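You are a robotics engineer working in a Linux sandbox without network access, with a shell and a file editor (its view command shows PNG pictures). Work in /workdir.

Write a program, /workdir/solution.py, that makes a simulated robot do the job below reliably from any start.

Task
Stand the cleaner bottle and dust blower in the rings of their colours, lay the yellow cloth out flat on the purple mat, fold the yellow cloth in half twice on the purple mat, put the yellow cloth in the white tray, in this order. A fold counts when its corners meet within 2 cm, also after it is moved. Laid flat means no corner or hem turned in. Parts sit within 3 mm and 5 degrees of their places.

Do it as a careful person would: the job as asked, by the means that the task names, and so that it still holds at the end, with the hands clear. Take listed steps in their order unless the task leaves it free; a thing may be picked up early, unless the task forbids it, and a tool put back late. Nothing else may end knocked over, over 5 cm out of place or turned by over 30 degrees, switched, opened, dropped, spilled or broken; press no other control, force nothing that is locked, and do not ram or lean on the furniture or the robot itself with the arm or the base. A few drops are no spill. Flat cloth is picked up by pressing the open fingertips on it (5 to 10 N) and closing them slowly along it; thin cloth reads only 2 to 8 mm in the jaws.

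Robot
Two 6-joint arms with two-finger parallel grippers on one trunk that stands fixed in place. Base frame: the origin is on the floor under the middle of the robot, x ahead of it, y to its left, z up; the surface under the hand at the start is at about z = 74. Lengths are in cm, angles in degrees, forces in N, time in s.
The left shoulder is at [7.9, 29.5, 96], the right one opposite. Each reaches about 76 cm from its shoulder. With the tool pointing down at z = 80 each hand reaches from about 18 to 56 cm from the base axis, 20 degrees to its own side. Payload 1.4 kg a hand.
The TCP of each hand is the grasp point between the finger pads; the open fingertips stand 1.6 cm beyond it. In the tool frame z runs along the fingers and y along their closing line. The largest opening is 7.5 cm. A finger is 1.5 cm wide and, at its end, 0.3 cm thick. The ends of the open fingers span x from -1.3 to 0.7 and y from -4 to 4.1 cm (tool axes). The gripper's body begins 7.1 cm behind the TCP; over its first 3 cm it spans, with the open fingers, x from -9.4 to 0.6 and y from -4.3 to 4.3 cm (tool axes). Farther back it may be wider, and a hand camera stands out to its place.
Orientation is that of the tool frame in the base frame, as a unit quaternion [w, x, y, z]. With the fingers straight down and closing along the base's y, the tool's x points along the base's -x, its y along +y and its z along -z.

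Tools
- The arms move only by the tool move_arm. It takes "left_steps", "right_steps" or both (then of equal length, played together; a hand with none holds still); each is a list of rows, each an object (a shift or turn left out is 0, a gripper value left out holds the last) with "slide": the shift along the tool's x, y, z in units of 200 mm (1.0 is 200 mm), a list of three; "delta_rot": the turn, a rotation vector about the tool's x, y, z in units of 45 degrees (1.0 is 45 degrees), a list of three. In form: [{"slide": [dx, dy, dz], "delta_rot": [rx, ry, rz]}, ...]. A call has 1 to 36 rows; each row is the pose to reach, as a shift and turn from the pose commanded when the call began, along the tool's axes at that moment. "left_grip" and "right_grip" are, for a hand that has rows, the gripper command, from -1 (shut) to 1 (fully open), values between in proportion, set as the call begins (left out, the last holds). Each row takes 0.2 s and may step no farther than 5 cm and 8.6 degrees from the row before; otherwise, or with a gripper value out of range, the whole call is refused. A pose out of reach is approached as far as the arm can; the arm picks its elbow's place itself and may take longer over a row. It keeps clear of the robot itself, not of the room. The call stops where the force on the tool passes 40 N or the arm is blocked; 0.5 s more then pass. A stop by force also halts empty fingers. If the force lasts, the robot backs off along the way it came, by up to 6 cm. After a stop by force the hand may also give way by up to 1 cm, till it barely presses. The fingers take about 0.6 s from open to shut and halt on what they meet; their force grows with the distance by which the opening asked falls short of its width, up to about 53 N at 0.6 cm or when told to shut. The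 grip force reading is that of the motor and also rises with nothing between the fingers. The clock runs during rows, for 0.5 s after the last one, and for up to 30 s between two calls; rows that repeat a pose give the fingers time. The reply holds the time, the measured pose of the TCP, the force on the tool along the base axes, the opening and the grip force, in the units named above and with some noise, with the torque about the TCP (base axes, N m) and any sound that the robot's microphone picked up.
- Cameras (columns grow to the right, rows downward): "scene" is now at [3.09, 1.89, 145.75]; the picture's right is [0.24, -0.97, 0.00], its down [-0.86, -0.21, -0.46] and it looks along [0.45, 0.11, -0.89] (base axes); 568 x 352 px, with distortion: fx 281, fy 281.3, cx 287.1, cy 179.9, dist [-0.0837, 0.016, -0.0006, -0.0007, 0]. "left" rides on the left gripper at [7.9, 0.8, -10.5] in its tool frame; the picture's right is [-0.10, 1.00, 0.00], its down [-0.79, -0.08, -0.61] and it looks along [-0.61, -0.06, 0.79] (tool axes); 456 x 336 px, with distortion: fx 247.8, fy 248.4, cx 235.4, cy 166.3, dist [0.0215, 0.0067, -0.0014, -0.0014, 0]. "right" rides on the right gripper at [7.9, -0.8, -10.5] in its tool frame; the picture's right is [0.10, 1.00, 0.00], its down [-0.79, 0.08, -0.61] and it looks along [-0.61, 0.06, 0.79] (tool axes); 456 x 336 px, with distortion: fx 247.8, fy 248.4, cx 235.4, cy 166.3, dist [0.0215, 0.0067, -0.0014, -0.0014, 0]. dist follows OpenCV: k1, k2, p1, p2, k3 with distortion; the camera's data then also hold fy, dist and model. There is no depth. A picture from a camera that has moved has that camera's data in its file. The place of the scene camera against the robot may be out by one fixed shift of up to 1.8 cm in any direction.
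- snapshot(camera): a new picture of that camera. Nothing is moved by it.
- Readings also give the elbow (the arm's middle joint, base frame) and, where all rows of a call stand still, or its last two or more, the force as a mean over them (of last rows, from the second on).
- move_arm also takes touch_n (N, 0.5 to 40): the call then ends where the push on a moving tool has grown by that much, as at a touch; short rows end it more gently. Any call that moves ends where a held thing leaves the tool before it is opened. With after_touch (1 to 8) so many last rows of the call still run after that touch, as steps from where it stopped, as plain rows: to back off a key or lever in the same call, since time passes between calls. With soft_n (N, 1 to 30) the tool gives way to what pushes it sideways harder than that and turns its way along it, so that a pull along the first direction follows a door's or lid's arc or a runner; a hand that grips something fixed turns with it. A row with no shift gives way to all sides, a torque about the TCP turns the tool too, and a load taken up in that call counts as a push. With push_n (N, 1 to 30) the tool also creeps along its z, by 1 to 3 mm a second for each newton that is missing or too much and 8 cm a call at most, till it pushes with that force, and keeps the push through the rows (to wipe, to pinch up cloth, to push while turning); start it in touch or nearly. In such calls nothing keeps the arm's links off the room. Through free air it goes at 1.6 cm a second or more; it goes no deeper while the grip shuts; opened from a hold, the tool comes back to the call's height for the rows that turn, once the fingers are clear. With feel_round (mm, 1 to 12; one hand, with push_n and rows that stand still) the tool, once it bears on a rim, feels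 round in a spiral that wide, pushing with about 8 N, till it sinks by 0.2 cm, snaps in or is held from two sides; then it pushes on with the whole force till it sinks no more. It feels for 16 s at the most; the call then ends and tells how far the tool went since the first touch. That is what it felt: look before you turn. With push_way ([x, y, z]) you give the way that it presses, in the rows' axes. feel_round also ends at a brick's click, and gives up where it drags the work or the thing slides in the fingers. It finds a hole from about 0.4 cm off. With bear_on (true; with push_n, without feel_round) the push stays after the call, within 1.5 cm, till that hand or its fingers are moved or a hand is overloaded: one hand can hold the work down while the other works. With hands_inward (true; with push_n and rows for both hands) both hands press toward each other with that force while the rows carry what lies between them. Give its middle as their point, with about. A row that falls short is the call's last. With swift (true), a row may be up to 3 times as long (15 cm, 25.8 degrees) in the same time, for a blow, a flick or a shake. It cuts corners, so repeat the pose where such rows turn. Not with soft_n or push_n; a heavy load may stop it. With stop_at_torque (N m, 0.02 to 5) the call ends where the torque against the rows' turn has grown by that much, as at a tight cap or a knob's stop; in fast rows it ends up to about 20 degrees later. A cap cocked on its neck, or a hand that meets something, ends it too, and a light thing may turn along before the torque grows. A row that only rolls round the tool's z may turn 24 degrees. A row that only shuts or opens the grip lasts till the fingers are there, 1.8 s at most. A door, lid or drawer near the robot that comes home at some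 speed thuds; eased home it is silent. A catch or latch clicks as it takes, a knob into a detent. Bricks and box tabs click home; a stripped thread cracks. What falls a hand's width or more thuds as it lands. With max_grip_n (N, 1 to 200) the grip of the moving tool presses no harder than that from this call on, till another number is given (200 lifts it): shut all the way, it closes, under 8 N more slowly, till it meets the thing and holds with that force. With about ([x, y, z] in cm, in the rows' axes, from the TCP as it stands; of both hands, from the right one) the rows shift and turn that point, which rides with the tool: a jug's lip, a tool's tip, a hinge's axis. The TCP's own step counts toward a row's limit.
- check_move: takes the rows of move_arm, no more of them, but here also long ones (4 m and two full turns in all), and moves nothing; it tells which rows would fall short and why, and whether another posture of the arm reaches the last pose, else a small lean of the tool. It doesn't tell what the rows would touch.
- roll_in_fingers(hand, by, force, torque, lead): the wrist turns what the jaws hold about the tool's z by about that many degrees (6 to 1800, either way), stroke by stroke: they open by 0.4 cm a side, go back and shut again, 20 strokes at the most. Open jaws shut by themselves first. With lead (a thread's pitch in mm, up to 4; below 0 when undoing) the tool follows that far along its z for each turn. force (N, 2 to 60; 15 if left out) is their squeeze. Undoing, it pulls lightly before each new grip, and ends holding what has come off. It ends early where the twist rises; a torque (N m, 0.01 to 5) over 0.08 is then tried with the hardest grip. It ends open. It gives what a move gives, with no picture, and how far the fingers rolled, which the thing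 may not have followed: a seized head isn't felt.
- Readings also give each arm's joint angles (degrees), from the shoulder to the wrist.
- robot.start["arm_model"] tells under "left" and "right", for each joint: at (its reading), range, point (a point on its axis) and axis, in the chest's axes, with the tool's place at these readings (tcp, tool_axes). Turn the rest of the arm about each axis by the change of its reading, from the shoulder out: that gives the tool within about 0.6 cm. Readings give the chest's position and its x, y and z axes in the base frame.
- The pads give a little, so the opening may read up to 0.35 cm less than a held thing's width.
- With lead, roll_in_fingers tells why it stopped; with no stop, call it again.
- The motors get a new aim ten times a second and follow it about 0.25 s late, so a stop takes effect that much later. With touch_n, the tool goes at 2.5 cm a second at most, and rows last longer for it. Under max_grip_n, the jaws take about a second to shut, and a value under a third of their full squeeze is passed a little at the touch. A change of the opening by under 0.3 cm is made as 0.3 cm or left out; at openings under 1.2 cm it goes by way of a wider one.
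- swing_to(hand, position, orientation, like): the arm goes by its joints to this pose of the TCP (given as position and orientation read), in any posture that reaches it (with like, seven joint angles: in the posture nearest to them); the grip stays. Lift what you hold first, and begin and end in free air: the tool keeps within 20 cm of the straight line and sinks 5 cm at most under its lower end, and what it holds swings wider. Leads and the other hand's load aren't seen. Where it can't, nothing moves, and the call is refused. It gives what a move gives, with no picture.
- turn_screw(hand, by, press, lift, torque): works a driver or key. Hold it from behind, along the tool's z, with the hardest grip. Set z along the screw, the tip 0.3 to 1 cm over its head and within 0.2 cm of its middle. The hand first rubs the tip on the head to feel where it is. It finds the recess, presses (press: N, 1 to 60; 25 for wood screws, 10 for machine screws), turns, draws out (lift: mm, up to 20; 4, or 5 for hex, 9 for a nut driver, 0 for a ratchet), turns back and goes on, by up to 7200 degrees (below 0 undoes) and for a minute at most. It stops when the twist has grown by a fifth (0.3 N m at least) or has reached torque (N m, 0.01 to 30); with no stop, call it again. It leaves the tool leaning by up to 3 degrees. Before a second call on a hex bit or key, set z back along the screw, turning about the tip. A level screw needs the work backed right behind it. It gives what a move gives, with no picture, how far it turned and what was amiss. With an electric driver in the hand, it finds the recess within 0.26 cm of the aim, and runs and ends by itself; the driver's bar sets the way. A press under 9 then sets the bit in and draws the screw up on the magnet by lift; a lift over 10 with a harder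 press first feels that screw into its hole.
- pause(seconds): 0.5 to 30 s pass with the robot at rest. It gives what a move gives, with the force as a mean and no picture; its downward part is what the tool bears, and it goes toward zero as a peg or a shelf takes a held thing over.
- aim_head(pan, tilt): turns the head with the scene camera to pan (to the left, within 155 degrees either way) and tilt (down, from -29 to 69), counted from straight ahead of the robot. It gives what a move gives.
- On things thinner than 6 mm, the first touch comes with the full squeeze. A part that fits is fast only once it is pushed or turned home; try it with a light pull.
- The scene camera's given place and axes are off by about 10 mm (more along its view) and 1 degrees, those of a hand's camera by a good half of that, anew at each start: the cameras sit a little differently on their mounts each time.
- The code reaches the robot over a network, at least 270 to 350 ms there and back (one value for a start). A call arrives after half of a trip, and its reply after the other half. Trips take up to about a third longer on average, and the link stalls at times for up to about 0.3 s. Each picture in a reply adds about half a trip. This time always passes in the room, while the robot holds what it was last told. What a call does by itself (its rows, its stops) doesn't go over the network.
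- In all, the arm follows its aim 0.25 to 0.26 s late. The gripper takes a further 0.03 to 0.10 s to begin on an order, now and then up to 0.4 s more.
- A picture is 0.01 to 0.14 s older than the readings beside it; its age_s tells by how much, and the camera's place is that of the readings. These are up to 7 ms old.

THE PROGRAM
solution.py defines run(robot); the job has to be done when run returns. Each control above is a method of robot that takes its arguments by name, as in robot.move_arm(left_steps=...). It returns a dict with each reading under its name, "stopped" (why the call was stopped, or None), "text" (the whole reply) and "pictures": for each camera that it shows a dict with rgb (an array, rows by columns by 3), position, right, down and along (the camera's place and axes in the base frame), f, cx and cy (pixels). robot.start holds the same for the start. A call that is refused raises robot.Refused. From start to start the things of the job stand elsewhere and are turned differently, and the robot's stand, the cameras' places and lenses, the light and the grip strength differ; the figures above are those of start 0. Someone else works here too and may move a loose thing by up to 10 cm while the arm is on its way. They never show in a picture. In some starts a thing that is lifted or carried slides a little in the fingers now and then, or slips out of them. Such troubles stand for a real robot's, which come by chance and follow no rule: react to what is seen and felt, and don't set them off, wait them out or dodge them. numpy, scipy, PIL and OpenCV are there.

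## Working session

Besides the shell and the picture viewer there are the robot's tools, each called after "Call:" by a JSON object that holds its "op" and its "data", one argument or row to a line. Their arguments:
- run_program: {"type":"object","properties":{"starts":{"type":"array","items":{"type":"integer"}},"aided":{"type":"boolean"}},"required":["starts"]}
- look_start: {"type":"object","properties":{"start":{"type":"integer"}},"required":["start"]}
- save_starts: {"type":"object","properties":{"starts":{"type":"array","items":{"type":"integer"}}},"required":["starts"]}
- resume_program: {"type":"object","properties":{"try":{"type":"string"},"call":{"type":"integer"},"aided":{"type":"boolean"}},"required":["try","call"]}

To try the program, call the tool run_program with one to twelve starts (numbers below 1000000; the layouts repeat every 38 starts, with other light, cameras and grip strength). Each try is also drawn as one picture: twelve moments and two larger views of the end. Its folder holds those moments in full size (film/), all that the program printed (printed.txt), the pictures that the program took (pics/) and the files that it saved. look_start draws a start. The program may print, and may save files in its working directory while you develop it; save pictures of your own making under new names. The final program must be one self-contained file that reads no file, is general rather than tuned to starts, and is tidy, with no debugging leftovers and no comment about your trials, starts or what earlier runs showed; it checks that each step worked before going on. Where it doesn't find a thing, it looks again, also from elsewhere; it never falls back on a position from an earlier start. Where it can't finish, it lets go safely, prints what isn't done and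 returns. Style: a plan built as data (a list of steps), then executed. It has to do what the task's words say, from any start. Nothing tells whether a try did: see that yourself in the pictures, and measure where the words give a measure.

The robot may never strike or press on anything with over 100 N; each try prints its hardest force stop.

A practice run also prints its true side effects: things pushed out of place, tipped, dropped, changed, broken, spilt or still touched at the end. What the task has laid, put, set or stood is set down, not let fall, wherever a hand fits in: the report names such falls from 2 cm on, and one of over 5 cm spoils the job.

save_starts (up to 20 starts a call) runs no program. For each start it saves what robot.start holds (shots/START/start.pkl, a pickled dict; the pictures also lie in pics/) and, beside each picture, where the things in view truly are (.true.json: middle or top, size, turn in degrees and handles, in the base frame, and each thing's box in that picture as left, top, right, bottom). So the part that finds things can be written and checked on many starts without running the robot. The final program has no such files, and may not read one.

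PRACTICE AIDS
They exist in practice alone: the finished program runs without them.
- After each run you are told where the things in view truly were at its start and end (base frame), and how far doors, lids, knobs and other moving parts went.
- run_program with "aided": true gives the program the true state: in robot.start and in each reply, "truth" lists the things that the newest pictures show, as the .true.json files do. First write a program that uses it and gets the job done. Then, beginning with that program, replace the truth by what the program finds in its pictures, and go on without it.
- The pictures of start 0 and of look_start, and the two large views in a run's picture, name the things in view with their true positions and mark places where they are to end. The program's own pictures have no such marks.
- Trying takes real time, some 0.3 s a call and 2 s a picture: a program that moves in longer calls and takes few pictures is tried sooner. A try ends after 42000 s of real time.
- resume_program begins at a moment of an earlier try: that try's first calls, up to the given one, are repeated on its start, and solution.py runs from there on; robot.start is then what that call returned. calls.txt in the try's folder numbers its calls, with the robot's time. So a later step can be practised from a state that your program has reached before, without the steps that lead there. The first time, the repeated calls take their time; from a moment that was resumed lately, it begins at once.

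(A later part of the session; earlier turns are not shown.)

```bash
cd /workdir && cat src/30_survey.py src/40_things.py src/50_sheet.py
```

```text
# ---------------------------------------------------------------- calibration against the mat

MAT = np.array([69.2, 49.2])                    # depth and width
TIP_SEEN = np.array([0.62, 3.95, 1.32])        # the corner of an open finger that its camera sees as its end


def mat_border(view):
    """Pixels where the purple meets its pale border."""
    mask = cv2.morphologyEx(view.colour("purple").astype(np.uint8), cv2.MORPH_OPEN, np.ones((3, 3)))
    green = view.smooth[..., 1]
    found = [np.zeros((0, 2))]
    for outline in outlines(mask, 300):
        pixels, normals = outline[::4], outward(outline)[::4]
        edge, rise = steepest(green, pixels, normals, 3)
        inside, outside = sample(green, edge - 3 * normals), sample(green, edge + 1.5 * normals)
        keep = view.shows(edge, 5) & (rise > 0.07 * inside) & (outside > 1.2 * inside)
        keep &= sample(view.saturation, edge + 1.5 * normals) < 0.3
        found.append(edge[keep])
    return np.vstack(found)


def finger_ends(views):
    """The ends of both open fingers, which stay dark while the room behind them changes."""
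    light = np.mean([view.value for view in views], 0)
    floor = np.percentile(light[230:], 30)
    mask = cv2.morphologyEx((light < (floor + np.median(light[60:200])) / 2).astype(np.uint8), cv2.MORPH_OPEN, np.ones((3, 3)))
    count, labels, stats, _ = cv2.connectedComponentsWithStats(mask[:235])
    fingers = sorted((k for k in range(1, count) if stats[k, 1] + stats[k, 3] == 235), key=lambda k: -stats[k, 4])[:2]
    ends = []
    for k in sorted(fingers, key=lambda k: stats[k, 0]):
        v = stats[k, 1]
        u = int(np.flatnonzero(labels[v] == k).mean())
        if not (90 < v < 200 and 100 < u < 370):
            return None
        patch = cv2.resize(light[v - 8:v + 16, u - 12:u + 12], None, fx=4, fy=4, interpolation=cv2.INTER_CUBIC)
        shape = outlines(patch < (np.median(patch[:16]) + np.percentile(patch[-24:], 10)) / 2)
        if not shape:
            return None
        ends.append((shape[0][shape[0][:, 1] <= shape[0][:, 1].min() + 5].mean(0) + 0.5) / 4 - 0.5 + [u - 12, v - 8])
    return np.array(ends) if len(ends) == 2 else None


class Survey:
    """Finds the joints' offsets, the cameras' mounts and the mat's place from pictures of its border."""

    PARTS = {"left": slice(0, 12), "right": slice(12, 24), "scene": slice(24, 33), "mat": slice(33, 37)}
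    ARM_SPREAD = [1.0, 1.0, 1.5, 2.0, 2.0, 2.0, 0.6, 0.6, 0.8, 0.7, 0.7, 0.7]
    SPREAD = np.array(ARM_SPREAD * 2 + [0.8, 0.8, 1.2, 1.0, 1.0, 1.0, 1.0, 1.0, 1.0] + [30, 30, 30, 0.3])

    def __init__(self, rig):
        self.rig = rig
        self.state = np.zeros(37)
        self.prior = np.zeros(37)
        self.state[36] = self.prior[36] = 74.0
        self.borders = []
        self.fingers = {}
        self.mounts = {}

    @property
    def table(self):
        return self.state[36]

    @property
    def mat_middle(self):
        return self.state[33:35]

    @property
    def mat_yaw(self):
        return self.state[35]

    def to_mat(self, xy):
        return (np.asarray(xy)[..., :2] - self.mat_middle) @ turn([0, 0, self.mat_yaw])[:2, :2]

    def from_mat(self, xy):
        return np.asarray(xy, float) @ turn([0, 0, self.mat_yaw])[:2, :2].T + self.mat_middle

    def camera(self, view, state):
        """True place and axes of the camera that took a picture."""
        part = state[self.PARTS[view.name]]
        position, axes = view.given
        if view.name == "scene":
            return position + axes @ part[:3] + part[6:], axes @ turn(part[3:6])
        true = self.rig.arms[view.name].linkage.forward(view.joints + part[:6])
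        change = true[1] @ view.tool[1].T
        return true[0] + change @ (position + axes @ part[6:9] - view.tool[0]), change @ axes @ turn(part[9:])

    def view(self, name, picture):
        view = View(picture)
        view.name = name
        if name in HANDS:
            arm = self.rig.arms[name]
            view.joints, view.tool, view.hand_pose, view.gap = arm.joints, arm.read, arm.pose, arm.gap
            self.mounts.setdefault(name, ((view.given[0] - arm.read[0]) @ arm.read[1], arm.read[1].T @ view.given[1]))
        view.position, view.axes = self.camera(view, self.state)
        return view

    def look(self, name):
        return self.view(name, self.rig.call("snapshot", camera=name)["pictures"][name])

    def add(self, view):
        """Takes a picture into the calibration."""
        pixels = mat_border(view)
        if len(pixels) > 20:
            self.borders.append((view, view.local_rays(pixels)))

    def add_fingers(self, views):
        """Takes the fingertips of one hand into the calibration, from several of its pictures."""
        ends = finger_ends(views)
        if ends is not None:
            self.fingers[views[0].name] = views[0].local_rays(ends)

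    def tips_seen(self, hand, state):
        """Both open fingertips in the axes of their camera."""
        part = state[self.PARTS[hand]]
        position, axes = self.mounts[hand]
        return (TIP_SEEN * [[1, -1, 1], [1, 1, 1]] - position - axes @ part[6:9]) @ axes @ turn(part[9:])

    def border_misses(self, view, rays, state):
        """By how many pixels each ray misses each of the mat's four edges, and where it meets the table."""
        position, axes = self.camera(view, state)
        frame = turn([0, 0, state[35]])
        origin = (position - state[[33, 34, 36]]) @ frame
        rays = rays @ axes.T @ frame
        normals = unit(np.array([[origin[2], 0, side * MAT[0] / 2 - origin[0]] for side in (1, -1)] +
                                [[0, origin[2], side * MAT[1] / 2 - origin[1]] for side in (1, -1)]))
        return rays @ normals.T * view.focal, origin[:2] - rays[:, :2] * origin[2] / np.minimum(rays[:, 2:], -1e-3)

    def find_mat(self, view):
        """First guess of the mat's place: the rectangle that runs through most of the border."""
        points = view.on_plane(mat_border(view), self.table)[:, :2]
        inside = view.on_plane(np.argwhere(view.colour("purple"))[::25, ::-1], self.table)[:, :2]
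        if len(points) < 40 or len(inside) < 100:
            return False
        middle = np.median(inside, 0)
        shifts = np.arange(-25, 25, 0.5)
        best = (0,)
        for yaw in bearing(middle) + np.arange(-44, 45):
            frame = turn([0, 0, yaw])[:2, :2]
            local = (points - middle) @ frame
            votes = [np.exp(-((np.abs(local[:, k] - shifts[:, None]) - MAT[k] / 2) / 1.5) ** 2).sum(1) -
                     len(points) * (np.abs(((inside - middle) @ frame)[:, k] - shifts[:, None]) > MAT[k] / 2 + 3).mean(1)
                     for k in (0, 1)]
            best = max(best, (votes[0].max() + votes[1].max(), yaw, *(middle + frame @ shifts[[v.argmax() for v in votes]])))
        self.state[33:36] = self.prior[33:36] = best[2], best[3], best[1]
        return best[0] > 30

    def solve(self, scales=(16, 8, 4, 2, 1, 0.7, 0.7)):
        """Robust least squares over all pictures so far; gives the typical miss in pixels."""
        for scale in scales:
            normal = np.diag(self.SPREAD ** -2.0)
            slope = normal @ (self.state - self.prior)
            seen = []
            for name, misses, sigma in self.terms(scale):
                columns = np.r_[self.PARTS[name], self.PARTS["mat"]]
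                miss = misses(self.state)
                change = np.array([misses(self.state + 1e-3 * np.eye(37)[k]) - miss for k in columns]) * 1e3
                weight = 1 / sigma ** 2 / (1 + (miss / scale) ** 2) ** 2 if sigma > 1 else np.full(len(miss), sigma ** -2)
                normal[np.ix_(columns, columns)] += change * weight @ change.T
                slope[columns] += change @ (weight * miss)
                seen.append(miss)
            self.state = self.state - np.linalg.solve(normal, slope)
        for hand in HANDS:
            self.rig.arms[hand].offsets = self.state[self.PARTS[hand]][:6]
        return np.median(np.abs(np.concatenate(seen)))

    def terms(self, scale):
        for view, rays in self.borders:
            misses, spots = self.border_misses(view, rays, self.state)
            beyond = np.abs(spots) > MAT / 2 + scale
            edge = (np.abs(misses) + 1e3 * beyond[:, [1, 1, 0, 0]]).argmin(1)
            pick = np.arange(len(rays)), edge
            yield view.name, lambda s, v=view, r=rays, p=pick: self.border_misses(v, r, s)[0][p], 4.0
        for hand, rays in self.fingers.items():
            yield hand, lambda s, h=hand, r=rays: 250 * (unit(self.tips_seen(h, s)) - r).ravel(), 0.8


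# ---------------------------------------------------------------- the bottle, the blower and the tray

class Shape:
    """A solid of revolution. Its pose is the middle of its foot and a frame whose z is its axis."""

    def __init__(self, name, colour, parts, circles, hole=0.0):
        self.name, self.colour, self.circles, self.hole = name, colour, circles, hole
        self.colours = [colour for colour, _ in parts]
        self.profile = np.concatenate([line for _, line in parts]).astype(float)
        self.height, self.radius = self.profile.max(0)
        rows = []
        for index, (_, line) in enumerate(parts):
            for a, b in zip(np.array(line[:-1], float), np.array(line[1:], float)):
                count = math.ceil(length(b - a) / 0.45)
                rows += [(*(a + (b - a) * (k + 0.5) / count), *unit(b - a), index) for k in range(count)]
        self.levels, self.radii, self.rises, self.spreads, self.parts = np.array(rows).T
        self.main = max(index for index, name in enumerate(self.colours) if name == colour)
        self.middle = self.levels[self.parts == self.main].mean()

    def hides(self, pose, points, eye, margin=-0.06):
        """Whether the shape stands between the eye and each point."""
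        way = points[:, None] + unit(eye - points)[:, None] * np.arange(0.15, 14, 0.3)[:, None]
        local = (way - pose[0]) @ pose[1]
        level, radius = local[..., 2], length(local[..., :2])
        inside = (level > -margin) & (level < self.height + margin) & (radius > self.hole - margin - 0.1)
        return (inside & (radius < np.interp(level, *self.profile.T) + margin)).any(1)

    def side(self, eye, angles):
        """Points on the side, in the shape's frame, at given angles from the direction of the eye."""
        angles = angles + math.atan2(eye[1], eye[0])
        out = at(np.stack([np.cos(angles), np.sin(angles)], -1), 0)
        return out * self.radii[:, None, None] + UP * self.levels[:, None, None], out

    def blot(self, view, pose, margin=0.0):
        """Takes the shape out of a picture's mask of its colour."""
        points, out = self.side(UP, np.radians(np.tile(np.arange(0, 360, 30.0), (len(self.levels), 1))))
        pixels = view.project(pose[0] + (points + margin * out).reshape(-1, 3) @ pose[1].T)
        hull = cv2.convexHull(np.clip(pixels, -2000, 2000).astype(np.int32))
        view.colour(self.colour)[cv2.fillConvexPoly(np.zeros(view.hue.shape, np.uint8), hull, 1) > 0] = False

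    def likeness(self, view, pose, shifts=np.zeros((1, 3))):
        """How well the picture shows the shape's colours at a pose, for each shift of it."""
        eye = (view.position - pose[0]) @ pose[1]
        points, out = self.side(eye, np.radians(np.tile(np.arange(-165, 180, 30.0), (len(self.levels), 1))))
        normals = out * self.rises[:, None, None] - UP * self.spreads[:, None, None]
        front = np.sum(normals * unit(eye - points), -1) > 0.2
        parts, points = np.tile(self.parts[:, None], 12)[front], pose[0] + points[front] @ pose[1].T
        seen = ~self.hides(pose, points, view.position)
        score = np.ones(len(shifts))
        for index, colour in enumerate(self.colours):
            spots = points[seen & (parts == index)]
            if len(spots) > 2:
                pixels = view.project(spots + shifts[:, None])
                share = np.where(view.shows(pixels, 0), sample(view.colour(colour), pixels), 0.6).mean(1)
                score *= share if index == self.main else 0.5 + share / 2
        return score

    def search(self, view, pose, reach, step):
        """The best score and pose within reach of a pose."""
        shifts = at(grid(reach, step), 0)
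        score = self.likeness(view, pose, shifts)
        return score.max(), (pose[0] + shifts[score >= 0.97 * score.max()].mean(0), pose[1])

    def edges(self, eye, squeezed):
        """Points and tangents of the outline and the sharp circles, in the shape's frame."""
        cosine = (self.radii + self.spreads * (eye[2] - self.levels) / np.maximum(self.rises, 1e-3)) / length(eye[:2])
        points, out = self.side(eye, np.arccos(np.clip(cosine, -1, 1))[:, None] * [-1, 1])
        tangents = out * self.spreads[:, None, None] + UP * self.rises[:, None, None]
        keep = (np.abs(cosine) < 0.98) & (np.abs(self.levels - squeezed[0]) > squeezed[1])
        ring = at([heading(a) for a in range(0, 360, 10)], 0)
        return (np.vstack([points[keep].reshape(-1, 3)] + [ring * radius + UP * level for level, radius in self.circles]),
                np.vstack([tangents[keep].reshape(-1, 3)] + [np.cross(UP, ring)] * len(self.circles)))

    def fit(self, view, pose, spread, axes=np.eye(3), squeezed=(0, -1), cover=None):
        """Shifts and turns a pose, within a spread along given axes, till its edges lie on the picture's.

        Gives the share of the edges that were found, and the pose."""
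        pivot = pose[0] + pose[1][:, 2] * self.height / 2

        def moved(x):
            change = turn(axes @ x[3:])
            return pivot + axes @ x[:3] + change @ (pose[0] - pivot), change @ pose[1]

        def pixels_of(points, x):
            base, frame = moved(x)
            return view.project(base + points @ frame.T)

        x = np.zeros(6)
        for reach, scale in ((8, 5), (6, 3), (4, 2), (3, 1.2), (2, 0.8), (2, 0.6)):
            base, frame = moved(x)
            points, tangents = self.edges((view.position - base) @ frame, squeezed)
            spots = base + points @ frame.T
            keep = view.shows(view.project(spots), 4) & ~self.hides((base, frame), spots, view.position)
            if cover:
                keep &= ~cover[0].hides(cover[1], spots, view.position, 0.3)
            if keep.sum() < 12:
                return 0.0, pose
            points, pixels = points[keep], pixels_of(points[keep], x)
            normals = unit(left_of(pixels_of(points + 0.01 * tangents[keep], x) - pixels))
            found, rise = steepest(view.smooth, pixels, normals, reach)
            miss = np.sum((found - pixels) * normals, 1)
            change = np.array([np.sum((pixels_of(points, x + 1e-3 * e) - pixels) * normals, 1) for e in np.eye(6)]) * 1e3
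            weight = np.clip(rise / 15, 0, 1) ** 2 / (1 + (miss / scale) ** 2) ** 2 / (1 + scale) ** 2
            firmness = np.array(spread, float) ** -2
            x += np.linalg.solve(change * weight @ change.T + np.diag(firmness), change @ (weight * miss) - firmness * x)
        return np.mean((np.abs(miss) < 1.2) & (rise > 4)), moved(x)

    def find(self, view, table, allowed):
        """Searches a whole picture for the shape, standing or lying; gives the best score and pose."""
        lying = [turn([0, 0, yaw]) @ turn([0, 90, 0]) for yaw in range(0, 360, 15)]
        _, _, stats, middles = cv2.connectedComponentsWithStats(view.colour(self.colour).astype(np.uint8))
        best = 0.0, None
        for area, pixel in zip(stats[1:, 4], middles[1:]):
            for frame in [np.eye(3)] + lying:
                middle = view.on_plane(pixel, table + (self.middle if frame[2, 2] > 0.5 else self.radius))
                size = area * (length(middle - view.position) / view.focal) ** 2
                if 6 < size < 150 and allowed(middle):
                    score, pose = self.search(view, (middle - frame[:, 2] * self.middle, frame), 2.4, 0.8)
                    best = max(best, (score * (1 if frame[2, 2] > 0.5 else 0.85), pose), key=lambda entry: entry[0])
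        return self.search(view, best[1], 1.5, 0.25) if best[1] else best


def ring_shape(colour, height, inner, outer):
    parts = [(colour, [(0, outer), (height, outer), (height, inner)])]
    ring = Shape(colour + " ring", colour, parts, [(0, outer), (height, outer), (height, inner), (0, inner)], inner)
    ring.profile = ring.profile[:2]
    return ring


BOTTLE = Shape("cleaner bottle", "blue",
               [("blue", [(0, 1.85), (0.15, 2), (2, 2)]), ("pale", [(2, 2.05), (7.3, 2.05)]),
                ("blue", [(7.3, 2.05), (8.7, 2.05), (9.7, 2), (11.3, 1.05), (11.6, 1.05)]),
                ("pale", [(11.6, 1.2), (12.8, 1.2), (12.81, 0.73), (14.4, 0.73)])],
               [(0.05, 1.95), (2, 2.05), (7.3, 2.05), (8.7, 2.05)])
BLOWER = Shape("dust blower", "red",
               [("black", [(0, 1.5), (1.7, 1.5)]),
                ("red", [(1.7, 1.55), (2, 1.9), (2.5, 2.14), (3, 2.27), (4, 2.4), (5, 2.44), (6, 2.4), (7, 2.25),
                         (7.5, 2.1), (8, 1.75), (8.35, 0.9)]),
                ("black", [(8.35, 0.87), (9, 0.87), (9.4, 0.38), (12.8, 0.18)])],
               [(0, 1.5), (8.35, 0.87)])
RINGS = {BOTTLE: ring_shape("blue", 3.16, 2.2, 2.67), BLOWER: ring_shape("red", 1.44, 1.7, 2.16)}
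GRIP_LEVEL = {BOTTLE: 8.0, BLOWER: 5.9}
SQUEEZED = {BOTTLE: (7.8, 1.5), BLOWER: (5.4, 2.9)}     # the levels whose outline the fingers change: middle and reach

TRAY = np.array([33.0, 25.6])                   # outer depth and width
TRAY_FLOOR, TRAY_RIM = 0.4, 2.8                 # over the table
RING_SPOTS = {BOTTLE: (12.4, 5.0), BLOWER: (12.4, -5.0)}
CLOTH_SPOT = (-3.8, 0.0)                        # the middle of the large compartment


def find_tray(view, table, near, yaw):
    """Middle and turn of the tray: the rectangle that is pale within its rim and darker outside."""
    along = np.linspace(-0.45, 0.45, 12)
    sides = [(np.c_[along, np.full(12, s / 2)], (0, s)) for s in (1, -1)] + [(np.c_[np.full(12, s / 2), along], (s, 0)) for s in (1, -1)]
    rim = np.vstack([line * TRAY for line, _ in sides])
    out = np.repeat([normal for _, normal in sides], 12, 0)
    pale = view.smooth.min(2)
    best = 0.0, np.asarray(near, float), yaw
    for reach, step, turns, band in ((18, 1.5, np.arange(-30, 31, 6), 1.6), (1.5, 0.5, np.arange(-4, 5), 0.8), (0.5, 0.25, (-0.5, 0, 0.5), 0.5)):
        middles, tried = best[1] + grid(reach, step), []
        for angle in best[2] + np.array(turns):
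            frame = turn([0, 0, angle])[:2, :2]
            inside, outside = (sample(pale, view.project(at(middles[:, None] + (rim + side * band * out) @ frame.T, table + TRAY_RIM)))
                               for side in (-1, 1))
            score = np.clip((inside - outside) / (inside + outside + 20), -0.1, 0.2).mean(1)
            for thing, spot in RING_SPOTS.items():
                top = at(middles + frame @ spot, table + RINGS[thing].height)[:, None] + at(grid(2, 1), 0)
                score += 0.1 * sample(view.colour(thing.colour), view.project(top)).mean(1)
            tried.append((score.max(), middles[score.argmax()], angle))
        best = max(tried, key=lambda entry: entry[0])
    return best


# ---------------------------------------------------------------- the cloth in a picture

SIDE = 35.4
DIAGONAL = SIDE * math.sqrt(2)


def own_fingers(view):
    """Mask of what a hand's own fingers and body hide from its camera."""
    mask = np.zeros(view.hue.shape, np.uint8)
    if view.name in HANDS:
        finger = np.array([(x, view.gap / 2 + y, z) for z, xs, ys in ((TIP, (-0.8, 0.7), (0, 0.4)), (-7, (-9.4, 0.7), (0, 2.4)))
                           for x in xs for y in ys])
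        body = np.array([(x, y, z) for x in (-9.4, 0.7) for y in (-6.2, 6.2) for z in (-6.8, -9)])
        for part in (finger, finger * [1, -1, 1], body):
            pixels = view.project(view.hand_pose[0] + part @ view.hand_pose[1].T)
            cv2.fillConvexPoly(mask, cv2.convexHull(np.clip(pixels, -2000, 2000).astype(np.int32)), 1)
    return cv2.dilate(mask, np.ones((13, 13)))


class Sheet:
    """The outline of the cloth on the table, anticlockwise, as one picture shows it."""

    SPACING = 0.25

    def __init__(self, view, survey, height=0.2):
        pixels = np.argwhere(view.colour("yellow"))[:, ::-1]
        x, y = survey.to_mat(view.on_plane(pixels, survey.table)).T
        mask = np.zeros(view.hue.shape, np.uint8)
        mask[pixels[:, 1], pixels[:, 0]] = (np.abs(x) < MAT[0] / 2 + 0.5) & (np.abs(y) < 53)
        patches = outlines(cv2.morphologyEx(mask, cv2.MORPH_OPEN, np.ones((3, 3))), 150)
        if not patches:
            raise Setback("the yellow cloth is not in sight")
        pixels = max(patches, key=lambda outline: cv2.contourArea(outline.astype(np.float32)))
        pixels = steepest(view.smooth @ np.float32([0.5, 0.5, -1]), pixels, -outward(pixels, 2), 2)[0]
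        sure = view.shows(pixels, 4) & (sample(own_fingers(view), pixels) == 0)
        rows = np.c_[view.on_plane(pixels, survey.table + height)[:, :2].clip(-150, 150), sure]
        if cv2.contourArea(rows[:, :2].astype(np.float32), True) < 0:
            rows = rows[::-1]
        along = np.cumsum(length(rows[:, :2] - np.roll(rows[:, :2], 1, 0)))
        rows = np.array([np.interp(np.arange(0, along[-1], self.SPACING), along, column, period=along[-1]) for column in rows.T]).T
        self.points, self.sure = rows[:, :2], rows[:, 2] > 0.99
        self.share = cv2.contourArea(self.points.astype(np.float32)) / SIDE ** 2

    def extreme(self, way, near=None, within=5.0):
        """Index of the point that lies farthest along a way, of all or of those near a place."""
        reach = self.points @ way
        if near is None:
            return reach.argmax()
        close = (length(self.points - near) < within) & self.sure
        index = np.where(close, reach, -np.inf).argmax()
        if not close[np.arange(index - 2, index + 3) % len(close)].all():
            raise Setback("the yellow cloth is not where it was seen")
        return index

    def hems(self, index, span=4.0):
        """The directions in which the outline leaves one or more of its points."""
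        steps = round(span / self.SPACING)
        return [unit(self.points[(index + way * steps) % len(self.points)] - self.points[index]) for way in (1, -1)]

    def corner(self, index):
        """A point of the outline, the way into the cloth from it and its inner angle."""
        ahead, back = self.hems(index)
        angle = (bearing(back) - bearing(ahead)) % 360
        return self.points[index], heading(bearing(ahead) + angle / 2), angle

    def tips(self):
        """Indices of the points that stand out, the sharpest first."""
        found = {self.extreme(heading(way)) for way in range(0, 360, 15)}
        return sorted(found, key=lambda index: abs(self.corner(index)[2] - 80))

    def four(self, yaw):
        """Indices of the four corners, anticlockwise from the near right one as seen along a yaw."""
        box = cv2.boxPoints(cv2.minAreaRect(self.points.astype(np.float32)))
        yaw += wrap(bearing(box[1] - box[0]) - yaw, 90)
        return [self.extreme(heading(yaw + way)) for way in (-135, -45, 45, 135)]

    def side(self, first, last):
        """The outline from one point on to another, and how far inside of their chord it runs."""
        points = self.points[np.arange(first, first + (last - first) % len(self.points) + 1) % len(self.points)]
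        return points, (points - points[0]) @ left_of(unit(points[-1] - points[0]))
```

```bash
cd /workdir && cat src/60_job.py src/80_cloth.py
```

```text
# ---------------------------------------------------------------- the job

# Poses for the survey: distance from the arm's base, bearing from the mat's middle, height, turn, lean.
LOOKS = [(30, 0, 27, 0, 15), (33, -16, 22, 60, 10), (40, 0, 29, 35, 35), (41, 8, 21, 75, 5), (50, 0, 22, 0, 30),
         (41, -8, 21, -75, 5), (40, 0, 29, -35, 35), (33, 16, 22, -60, 10), (26, 0, 21, 0, -8)]

# Balls (x, y, z, radius in the tool's frame) that cover a finger, from its inner face on, and the rest of the hand.
FINGER_BALLS = np.array([(0, 0.15, 1, 0.6), (-1, 0.7, -2, 1.4), (-1, 1, -5.5, 1.5), (-4, 1, -5.5, 1.5), (-8, 1, -7, 1.5)])
HAND_BALLS = np.array([(-4.4, 0, -12, 4.6), (-4.4, 0, -17, 4.5), (8, 0, -11, 2.4)])
PLATE = np.array([17.5, 42.0, 88.0])            # how far the robot's own plate reaches ahead, aside and up


def box_distance(beyond):
    """Distance from a box, given how far points lie beyond its faces."""
    return length(np.maximum(beyond, 0)) + np.minimum(beyond.max(-1), 0)


class Worker:
    """Moves and looks that every step of the job needs."""

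    def __init__(self, robot):
        self.rig = Rig(robot)
        self.arms = self.rig.arms
        self.survey = Survey(self.rig)
        self.poses = {}         # where the bottle and the blower were last seen
        self.tray = None        # its middle and turn

    @property
    def table(self):
        return self.survey.table

    def parked(self, hand):
        way = self.survey.mat_yaw + (26 if hand == "left" else -12)
        return at(self.arms[hand].linkage.base + 17 * heading(way), self.table + 26), facing(way)

    def park(self, *hands):
        ways = {hand: self.route(hand, self.parked(hand)) for hand in hands or HANDS
                if length(self.arms[hand].pose[0] - self.parked(hand)[0]) > 2}
        if ways:
            self.rig.move(ways, opening=JAWS)

    def in_tray(self, spot, height=TRAY_FLOOR):
        return at(self.tray[0] + turn([0, 0, self.tray[1]])[:2, :2] @ spot, self.table + height)

    def free_space(self, points, ignore):
        """Distance of each point from all on and round the table that a hand must not hit."""
        height = points[:, 2] - self.table
        x, y = self.survey.to_mat(points).T
        gaps = [MAT[0] / 2 - x, y + 52,
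                box_distance(np.c_[points[:, 0], np.abs(points[:, 1]), points[:, 2]] - PLATE)]
        gaps += [box_distance(np.c_[length(points[:, :2] - arm.linkage.base) - 7, points[:, 2] - 104]) for arm in self.arms.values()]
        if self.tray:
            x, y = ((points[:, :2] - self.tray[0]) @ turn([0, 0, self.tray[1]])[:2, :2]).T
            rim = box_distance(np.abs(np.c_[x, y]) - TRAY / 2)
            walls = np.minimum(np.abs(rim), np.maximum(np.abs(x - 8.6), rim))
            gaps.append(box_distance(np.c_[walls - 0.3, height - TRAY_RIM - 0.8]))
        for thing, (base, frame) in self.poses.items():
            if thing is not ignore:
                local = (points - base) @ frame
                gaps.append(box_distance(np.c_[length(local[:, :2]) - thing.radius, local[:, 2] - thing.height, -local[:, 2]]))
        return np.min(gaps, 0)

    def margin(self, hand, poses, ignore=None, load=None):
        """The least room, in cm, that the hand and the joints have at these poses; a load is a thing and its hold."""
        finger = FINGER_BALLS + [0, JAWS / 2, 0, 0]
        balls = [finger, finger * [1, -1, 1, 1], HAND_BALLS]
        if load:
            ignore, (base, frame) = load
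            balls.append([(*(base + frame[:, 2] * level), ignore.radius) for level in np.arange(1.5, ignore.height - 1, 2.5)])
        balls = np.vstack(balls)
        points = np.vstack([position + balls[:, :3] @ axes.T for position, axes in poses])
        may_touch = np.tile(balls[:, 2] > -3, len(poses))
        gaps = np.minimum(self.free_space(points, ignore), points[:, 2] - self.table + 2.5 * may_touch)
        return min((gaps - np.tile(balls[:, 3], len(poses))).min(), min(self.arms[hand].slack(pose) for pose in poses) / 4)

    def route(self, hand, goal, load=None):
        """Way points to a pose: straight if that is clear, else over or round what stands in the way."""
        arm = self.arms[hand]
        start = arm.goal
        joints = [arm.linkage.inverse(*pose) for pose in (start, goal)]
        side = at(unit(left_of(goal[0][:2] - start[0][:2])), 0)
        enough = min(2.5, self.margin(hand, [start, goal], load=load) - 0.1)
        tried = []
        for rise, aside in [(None, 0), (0, 0), (4, 0), (0, 7), (0, -7), (8, 0), (0, 13), (0, -13), (12, 0), (6, 10), (6, -10)]:
            way = []
            for share in (0.12, 0.5, 0.88):
                position = between(start, goal, share)[0] + side * aside * math.sin(math.pi * share) ** 0.5
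                if rise is not None:
                    position[2] = max(start[0][2], goal[0][2]) + rise
                way.append((position, arm.linkage.forward(joints[0] + (joints[1] - joints[0]) * share)[1]))
            way.append(goal)
            tried.append((self.margin(hand, [row[0] for row in in_steps([start], zip(way), 3, 20)], load=load), way))
            if tried[-1][0] >= enough:
                return way
        return max(tried, key=lambda entry: entry[0])[1]

    def travel(self, hand, goal, load=None, **options):
        return self.rig.move({hand: self.route(hand, goal, load)}, **options)

    def tips(self, hand):
        """Where the fingertips of a hand were last sent, with the tool's axes."""
        position, axes = self.arms[hand].goal
        return position + TIP * axes[:, 2], axes

    def reaching(self, hand, tips):
        """The tool's pose for given fingertips, with the fingers pitched outward as far as the arm's reach demands."""
        arm = self.arms[hand]
        hinge = at(heading(arm.bearing_to(tips[0]) - 90), 0)
        tried = []
        for pitch in range(95):
            axes = turn(hinge * pitch) @ tips[1]
            pose = tips[0] - TIP * axes[:, 2], axes
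            tried.append((arm.slack(pose), pose))
            if tried[-1][0] > 7:
                break
        return max(tried, key=lambda entry: entry[0])[1]

    def sweep(self, ways, step=2.2, **options):
        """Moves the fingertips of the hands through their way points at an even pace."""
        rows = in_steps([self.tips(hand) for hand in ways], zip(*ways.values()), step, 6)
        ways = {hand: [self.reaching(hand, tips) for tips in way] for hand, way in zip(ways, zip(*rows))}
        return self.rig.move(ways, step=4.5, **options)

    def find_mat(self):
        view = self.survey.view("scene", self.rig.robot.start["pictures"]["scene"])
        for pan in (None, 0, -40, 40):
            if pan is not None:
                self.rig.call("aim_head", pan=pan, tilt=58)
                view = self.survey.look("scene")
            if self.survey.find_mat(view):
                return
        raise Trouble("the purple mat is not in sight")

    def calibrate(self):
        survey = self.survey
        self.find_mat()
        self.park()
        self.rig.call("aim_head", pan=bearing(survey.from_mat([0, 3])), tilt=60)
        view = survey.look("scene")
        survey.find_mat(view)
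        survey.add(view)
        for hand, arm in self.arms.items():
            views = []
            for reach, swing, height, twist, lean in LOOKS:
                way = arm.bearing_to(survey.mat_middle) + swing
                pose = at(arm.linkage.base + reach * heading(way), self.table + height), facing(way + twist, lean)
                if arm.slack(pose) > 2:
                    self.rig.move({hand: pose}, hold=1)
                    views.append(survey.look(hand))
                    survey.add(views[-1])
            survey.add_fingers(views)
            self.park(hand)
        if survey.solve() > 1.5:
            raise Trouble("the cameras do not agree on the mat's place")

    def overview(self):
        """A picture of the bench with both arms out of the way."""
        self.park()
        return self.survey.look("scene")

    def locate_tray(self, view):
        near = self.tray or (self.survey.from_mat([-14, 36]), self.survey.mat_yaw)
        score, middle, yaw = find_tray(view, self.table, *near)
        if score > 0.09:
            self.tray = middle, yaw
        return score > 0.09


SIGN = {"left": 1, "right": -1}
CORNER_DEPTH = 2.8          # how far from its tip a corner is pinched


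class Draper:
    """Pinches up the cloth, trails it over the mat and lets go of it."""

    def __init__(self, worker):
        self.worker = worker
        self.rig, self.survey, self.arms = worker.rig, worker.survey, worker.arms
        self.held = {}          # for each hand that holds cloth, how far its fingers were apart

    def lay_out_bench(self):
        """Chooses the line along which the cloth is laid: before the robot, on the mat and clear of the tray."""
        x, y = self.survey.to_mat(np.mean([arm.linkage.base for arm in self.arms.values()], 0))
        tray = self.survey.to_mat(self.worker.tray[0])[1] - TRAY[1] / 2
        middle = min(np.clip(y, -4.5, 2), tray - SIDE / 2 - 2)
        self.origin = np.array([x - 6, middle])
        self.near, self.wall, self.tray_side = -MAT[0] / 2 - self.origin[0], -52 - middle, tray - middle

    def spot(self, ahead, aside):
        return self.survey.from_mat(self.origin + [ahead, aside])

    def on_bench(self, point):
        return self.survey.to_mat(point) - self.origin

    def tips(self, hand, ahead, aside, height, yaw, lean=10.0, tilt=0.0):
        """Fingertips over a spot of the bench; the yaw counts from its forward way and is kept within the wrist's range."""
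        spot = self.spot(ahead, aside)
        way = self.arms[hand].bearing_to(spot)
        yaw = way + np.clip(wrap(self.survey.mat_yaw + yaw - way), -100, 100)
        return at(spot, self.worker.table + height), turn([0, 0, yaw]) @ turn([tilt, 0, 0]) @ facing(0, lean)

    def touching(self, point, axes, height):
        return at(point, self.worker.table + height) - TIP * axes[:, 2], axes

    def sheet(self, camera="scene"):
        return Sheet(self.survey.look(camera), self.survey)

    def posture(self, hand, point, way):
        """Merit and axes of the best way to pinch at a point with the pinched ridge running along a way."""
        options = []
        for twist in (0, 180, 15, -15, 165, -165, 30, -30, 150, -150):
            for lean in (8, 0, 16, 24, 31, 38, 44):
                axes = facing(bearing(way) + twist, lean)
                margin = self.worker.margin(hand, [self.touching(point, axes, height) for height in (0, 7)])
                options.append((min(margin, 1.5) - 0.03 * abs(wrap(twist, 180)) - 0.01 * abs(lean - 8) - 0.001 * abs(twist), axes))
        return max(options, key=lambda option: option[0])

    def hover(self, hand, point, way, opening=4.0, height=7.0):
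        """Brings the opened fingers over a point; gives the tool's axes."""
        merit, axes = self.posture(hand, point, way)
        if merit < -1 or not self.worker.travel(hand, self.touching(point, axes, height), opening=opening, hold=1, max_grip_n=200):
            raise Setback(f"the {hand} hand does not get at the cloth")
        return axes

    def height(self, hand):
        position, axes = self.arms[hand].pose
        return position[2] + TIP * axes[2, 2] - self.worker.table

    def pressing(self, hand, force=6):
        return {"push_n": force, "push_way": (self.arms[hand].told[1].T @ -UP).tolist()}

    def press(self, hand, point, axes, force=6):
        """Sets the fingertips down on a point until they bear on it."""
        arm = self.arms[hand]
        self.rig.move({hand: self.touching(point, axes, 2.2)}, step=2, exact=True)
        self.rig.move({hand: self.touching(point, axes, 0.5)}, step=0.8, exact=True)
        for _ in range(4):
            before = self.height(hand)
            self.rig.move({hand: arm.goal}, hold=3, **self.pressing(hand, force))
            if before - self.height(hand) < 0.35:
                return

    def pinch(self, hand, point, axes, shut=0.0):
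        """Presses the open fingertips on the cloth and closes them along it."""
        arm = self.arms[hand]
        opening = arm.gap
        self.press(hand, point, axes)
        self.rig.move({hand: arm.goal}, hold=7, opening=shut, **self.pressing(hand))
        self.held[hand] = opening
        self.carry({hand: [(at(self.worker.tips(hand)[0], self.worker.table + 1.5), axes)]}, step=1)

    def pinch_corner(self, hand, sheet, index):
        """Pinches a corner of the outline after a look at it from close by."""
        tip, inward, _ = sheet.corner(index)
        axes = self.hover(hand, tip + CORNER_DEPTH * inward, inward)
        sheet = self.sheet(hand)
        tip, inward, _ = sheet.corner(sheet.extreme(-inward, tip))
        self.pinch(hand, tip + CORNER_DEPTH * inward, axes)

    def carry(self, ways, **options):
        if not self.worker.sweep(ways, **options) or any(self.arms[hand].gap < 0.08 for hand in self.held):
            raise Setback("the cloth did not come along")

    def release(self, *hands):
        """Sets the fingertips on the table and opens them there, which spreads the pinched ridge."""
        self.worker.sweep({hand: [(at(self.worker.tips(hand)[0], self.worker.table - 0.4), self.worker.tips(hand)[1])]
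                           for hand in hands}, step=0.5, hold=1, exact=True)
        self.rig.grip(hands, max(self.held.pop(hand) for hand in hands))
        self.worker.sweep({hand: [shifted(self.worker.tips(hand), height * UP) for height in (1.5, 9)] for hand in hands})

    def put_down(self):
        """Lays down whatever the hands still hold, and gets them clear of it."""
        holding = [hand for hand in self.held if self.arms[hand].gap >= 0.08]
        ways = {}
        for hand in holding:
            ahead, aside = np.clip(self.on_bench(self.worker.tips(hand)[0]), (32, self.wall + 12), (55, self.tray_side - 6))
            ways[hand] = [self.tips(hand, ahead, aside, 2, -30 * SIGN[hand])]
        if ways:
            self.worker.sweep(ways)
        self.held.clear()
        self.rig.grip(HANDS, 4)
        self.worker.sweep({hand: [(at(self.worker.tips(hand)[0], max(self.worker.tips(hand)[0][2], self.worker.table + 12)),
                                   self.worker.tips(hand)[1])] for hand in HANDS})

    def apart(self):
        return length(self.worker.tips("left")[0] - self.worker.tips("right")[0])

    def carry_pair(self, stations, yaws, **options):
        """Carries the cloth between both hands; a station gives ahead, aside, height and the hands' distance."""
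        self.carry({hand: [self.tips(hand, ahead, aside + sign * span / 2, height, -sign * yaw)
                           for (ahead, aside, height, span), yaw in zip(stations, yaws)]
                    for hand, sign in SIGN.items()}, **options)


class Spreader(Draper):
    """Lays the cloth out flat."""

    def trail(self):
        """Lets the cloth hang from the right hand and trails it over the bench; its farthest corner ends last."""
        start = np.array([38.0, min(self.tray_side - 11, 17)])
        way = heading(-math.degrees(math.asin(min((start[1] - self.wall - 11) / 54, 1))))
        start[0] -= 14 * way[0]
        here = self.on_bench(self.worker.tips("right")[0])
        lifted = (here + start) / 2
        self.carry({"right": [self.tips("right", *lifted, 36, 30), self.tips("right", *start, 52, 60)]}, step=2.8, hold=4)
        self.carry({"right": [self.tips("right", *(start + far * way), height, yaw)
                              for far, height, yaw in ((1, 47, 60), (38, 8, 50), (54, 3, 45))]})

    def hold_corner(self, sheet):
        """Gets a true corner into the right hand: then the trailed cloth is as long as its diagonal."""
        choices = [index for index in sheet.tips() if self.posture("right", *sheet.corner(index)[:2])[0] > 0.6]
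        if not choices:
            raise Setback("the right hand does not get at the cloth")
        index = choices[self.attempts % len(choices)]
        for _ in range(4):
            self.pinch_corner("right", sheet, index)
            self.trail()
            sheet, held = self.sheet(), self.worker.tips("right")[0][:2]
            index = length(sheet.points - held).argmax()
            if length(sheet.points[index] - held) > DIAGONAL - CORNER_DEPTH - 4:
                return sheet, index
            self.release("right")
        raise Setback("no corner of the cloth came free")

    def lay_forward(self, span, aside, end):
        near = max(self.near + 2, 25)
        here = np.mean([self.on_bench(self.worker.tips(hand)[0]) for hand in HANDS], 0)
        self.carry_pair([(*(here + [near + 6, aside]) / 2, 18, min(span, self.apart()) - 1), (near + 3, aside, 39, span - 0.5),
                         (near, aside, 37, span)], (45, 45, 45), hold=4)
        self.carry_pair([(near, aside, 34, span), (near + 27, aside, 7, span), (end - 1, aside, 2, span), (end, aside, 1.5, span - 0.6)],
                        (45, 30, 10, 10))

    def lay_backward(self, span):
        self.carry_pair([(45, 0, 20, span - 1), (60, 0, 37, span - 0.3), (68, 0, 37, span)], (55, 80, 80), hold=4)
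        self.carry_pair([(67, 0, 33, span), (40, 0, 6, span), (31, 0, 2, span), (30, 0, 1.5, span - 0.6)], (80, 50, 45, 45))

    def open_out(self, sheet):
        """Gets two neighbouring corners into the hands and lays the cloth down by them."""
        sheet, index = self.hold_corner(sheet)
        held = self.worker.tips("right")[0][:2]
        across = left_of(unit(sheet.points[index] - held))
        options = []
        for way in (across, -across):
            shoulder = sheet.points[sheet.extreme(way)]
            along = unit(held - shoulder)
            point = shoulder - 2.4 * way + 1.5 * along
            options.append((min((shoulder - held) @ way, 10) + 3 * self.posture("left", point, along)[0], point, along))
        _, point, along = max(options, key=lambda option: option[0])
        self.pinch("left", point, self.hover("left", point, along))
        span = self.apart()
        self.lay_forward(span, self.tray_side - 12 - span / 2, 63)
        self.release("left")
        self.worker.park("left")
        sheet = self.sheet()
        self.pinch_corner("left", sheet, sheet.extreme(heading(self.survey.mat_yaw - 155)))
        self.lay_forward(SIDE - 1.41 * CORNER_DEPTH, 0, 66)
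        self.release(*HANDS)

    def lay_again(self, sheet, forward):
        """Takes both far or both near corners and lays the cloth down by them."""
        corners = sheet.four(self.survey.mat_yaw)
        for hand, index in zip(HANDS, (corners[2], corners[1]) if forward else (corners[3], corners[0])):
            self.pinch_corner(hand, sheet, index)
        span = SIDE - 1.41 * CORNER_DEPTH + 0.7
        if forward:
            self.lay_forward(span, 0, 66)
        else:
            self.lay_backward(span)
        self.release(*HANDS)

    def is_flat(self, sheet):
        corners = sheet.four(self.survey.mat_yaw)
        points = sheet.points[corners]
        bulge = max(np.abs(sheet.side(first, last)[1]).max() for first, last in zip(corners, np.roll(corners, -1)))
        return (sheet.share > 0.955 and bulge < 1.3 and length(points - np.roll(points, 1, 0)).min() > SIDE - 2 and
                length(points - np.roll(points, 2, 0)).min() > DIAGONAL - 2.2)

    def spread(self):
        forward = None
        for self.attempts in range(8):
            try:
                view = self.worker.overview()
                self.worker.locate_tray(view)
                self.lay_out_bench()
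                sheet = Sheet(view, self.survey)
                if self.is_flat(sheet):
                    return
                if forward is None or sheet.share < 0.68:
                    self.open_out(sheet)
                    forward = False
                else:
                    self.lay_again(sheet, forward)
                    forward = not forward
            except Setback as setback:
                self.setback(setback)
                forward = None
        raise Trouble("the yellow cloth does not lie flat")

    def setback(self, setback):
        self.put_down()
```

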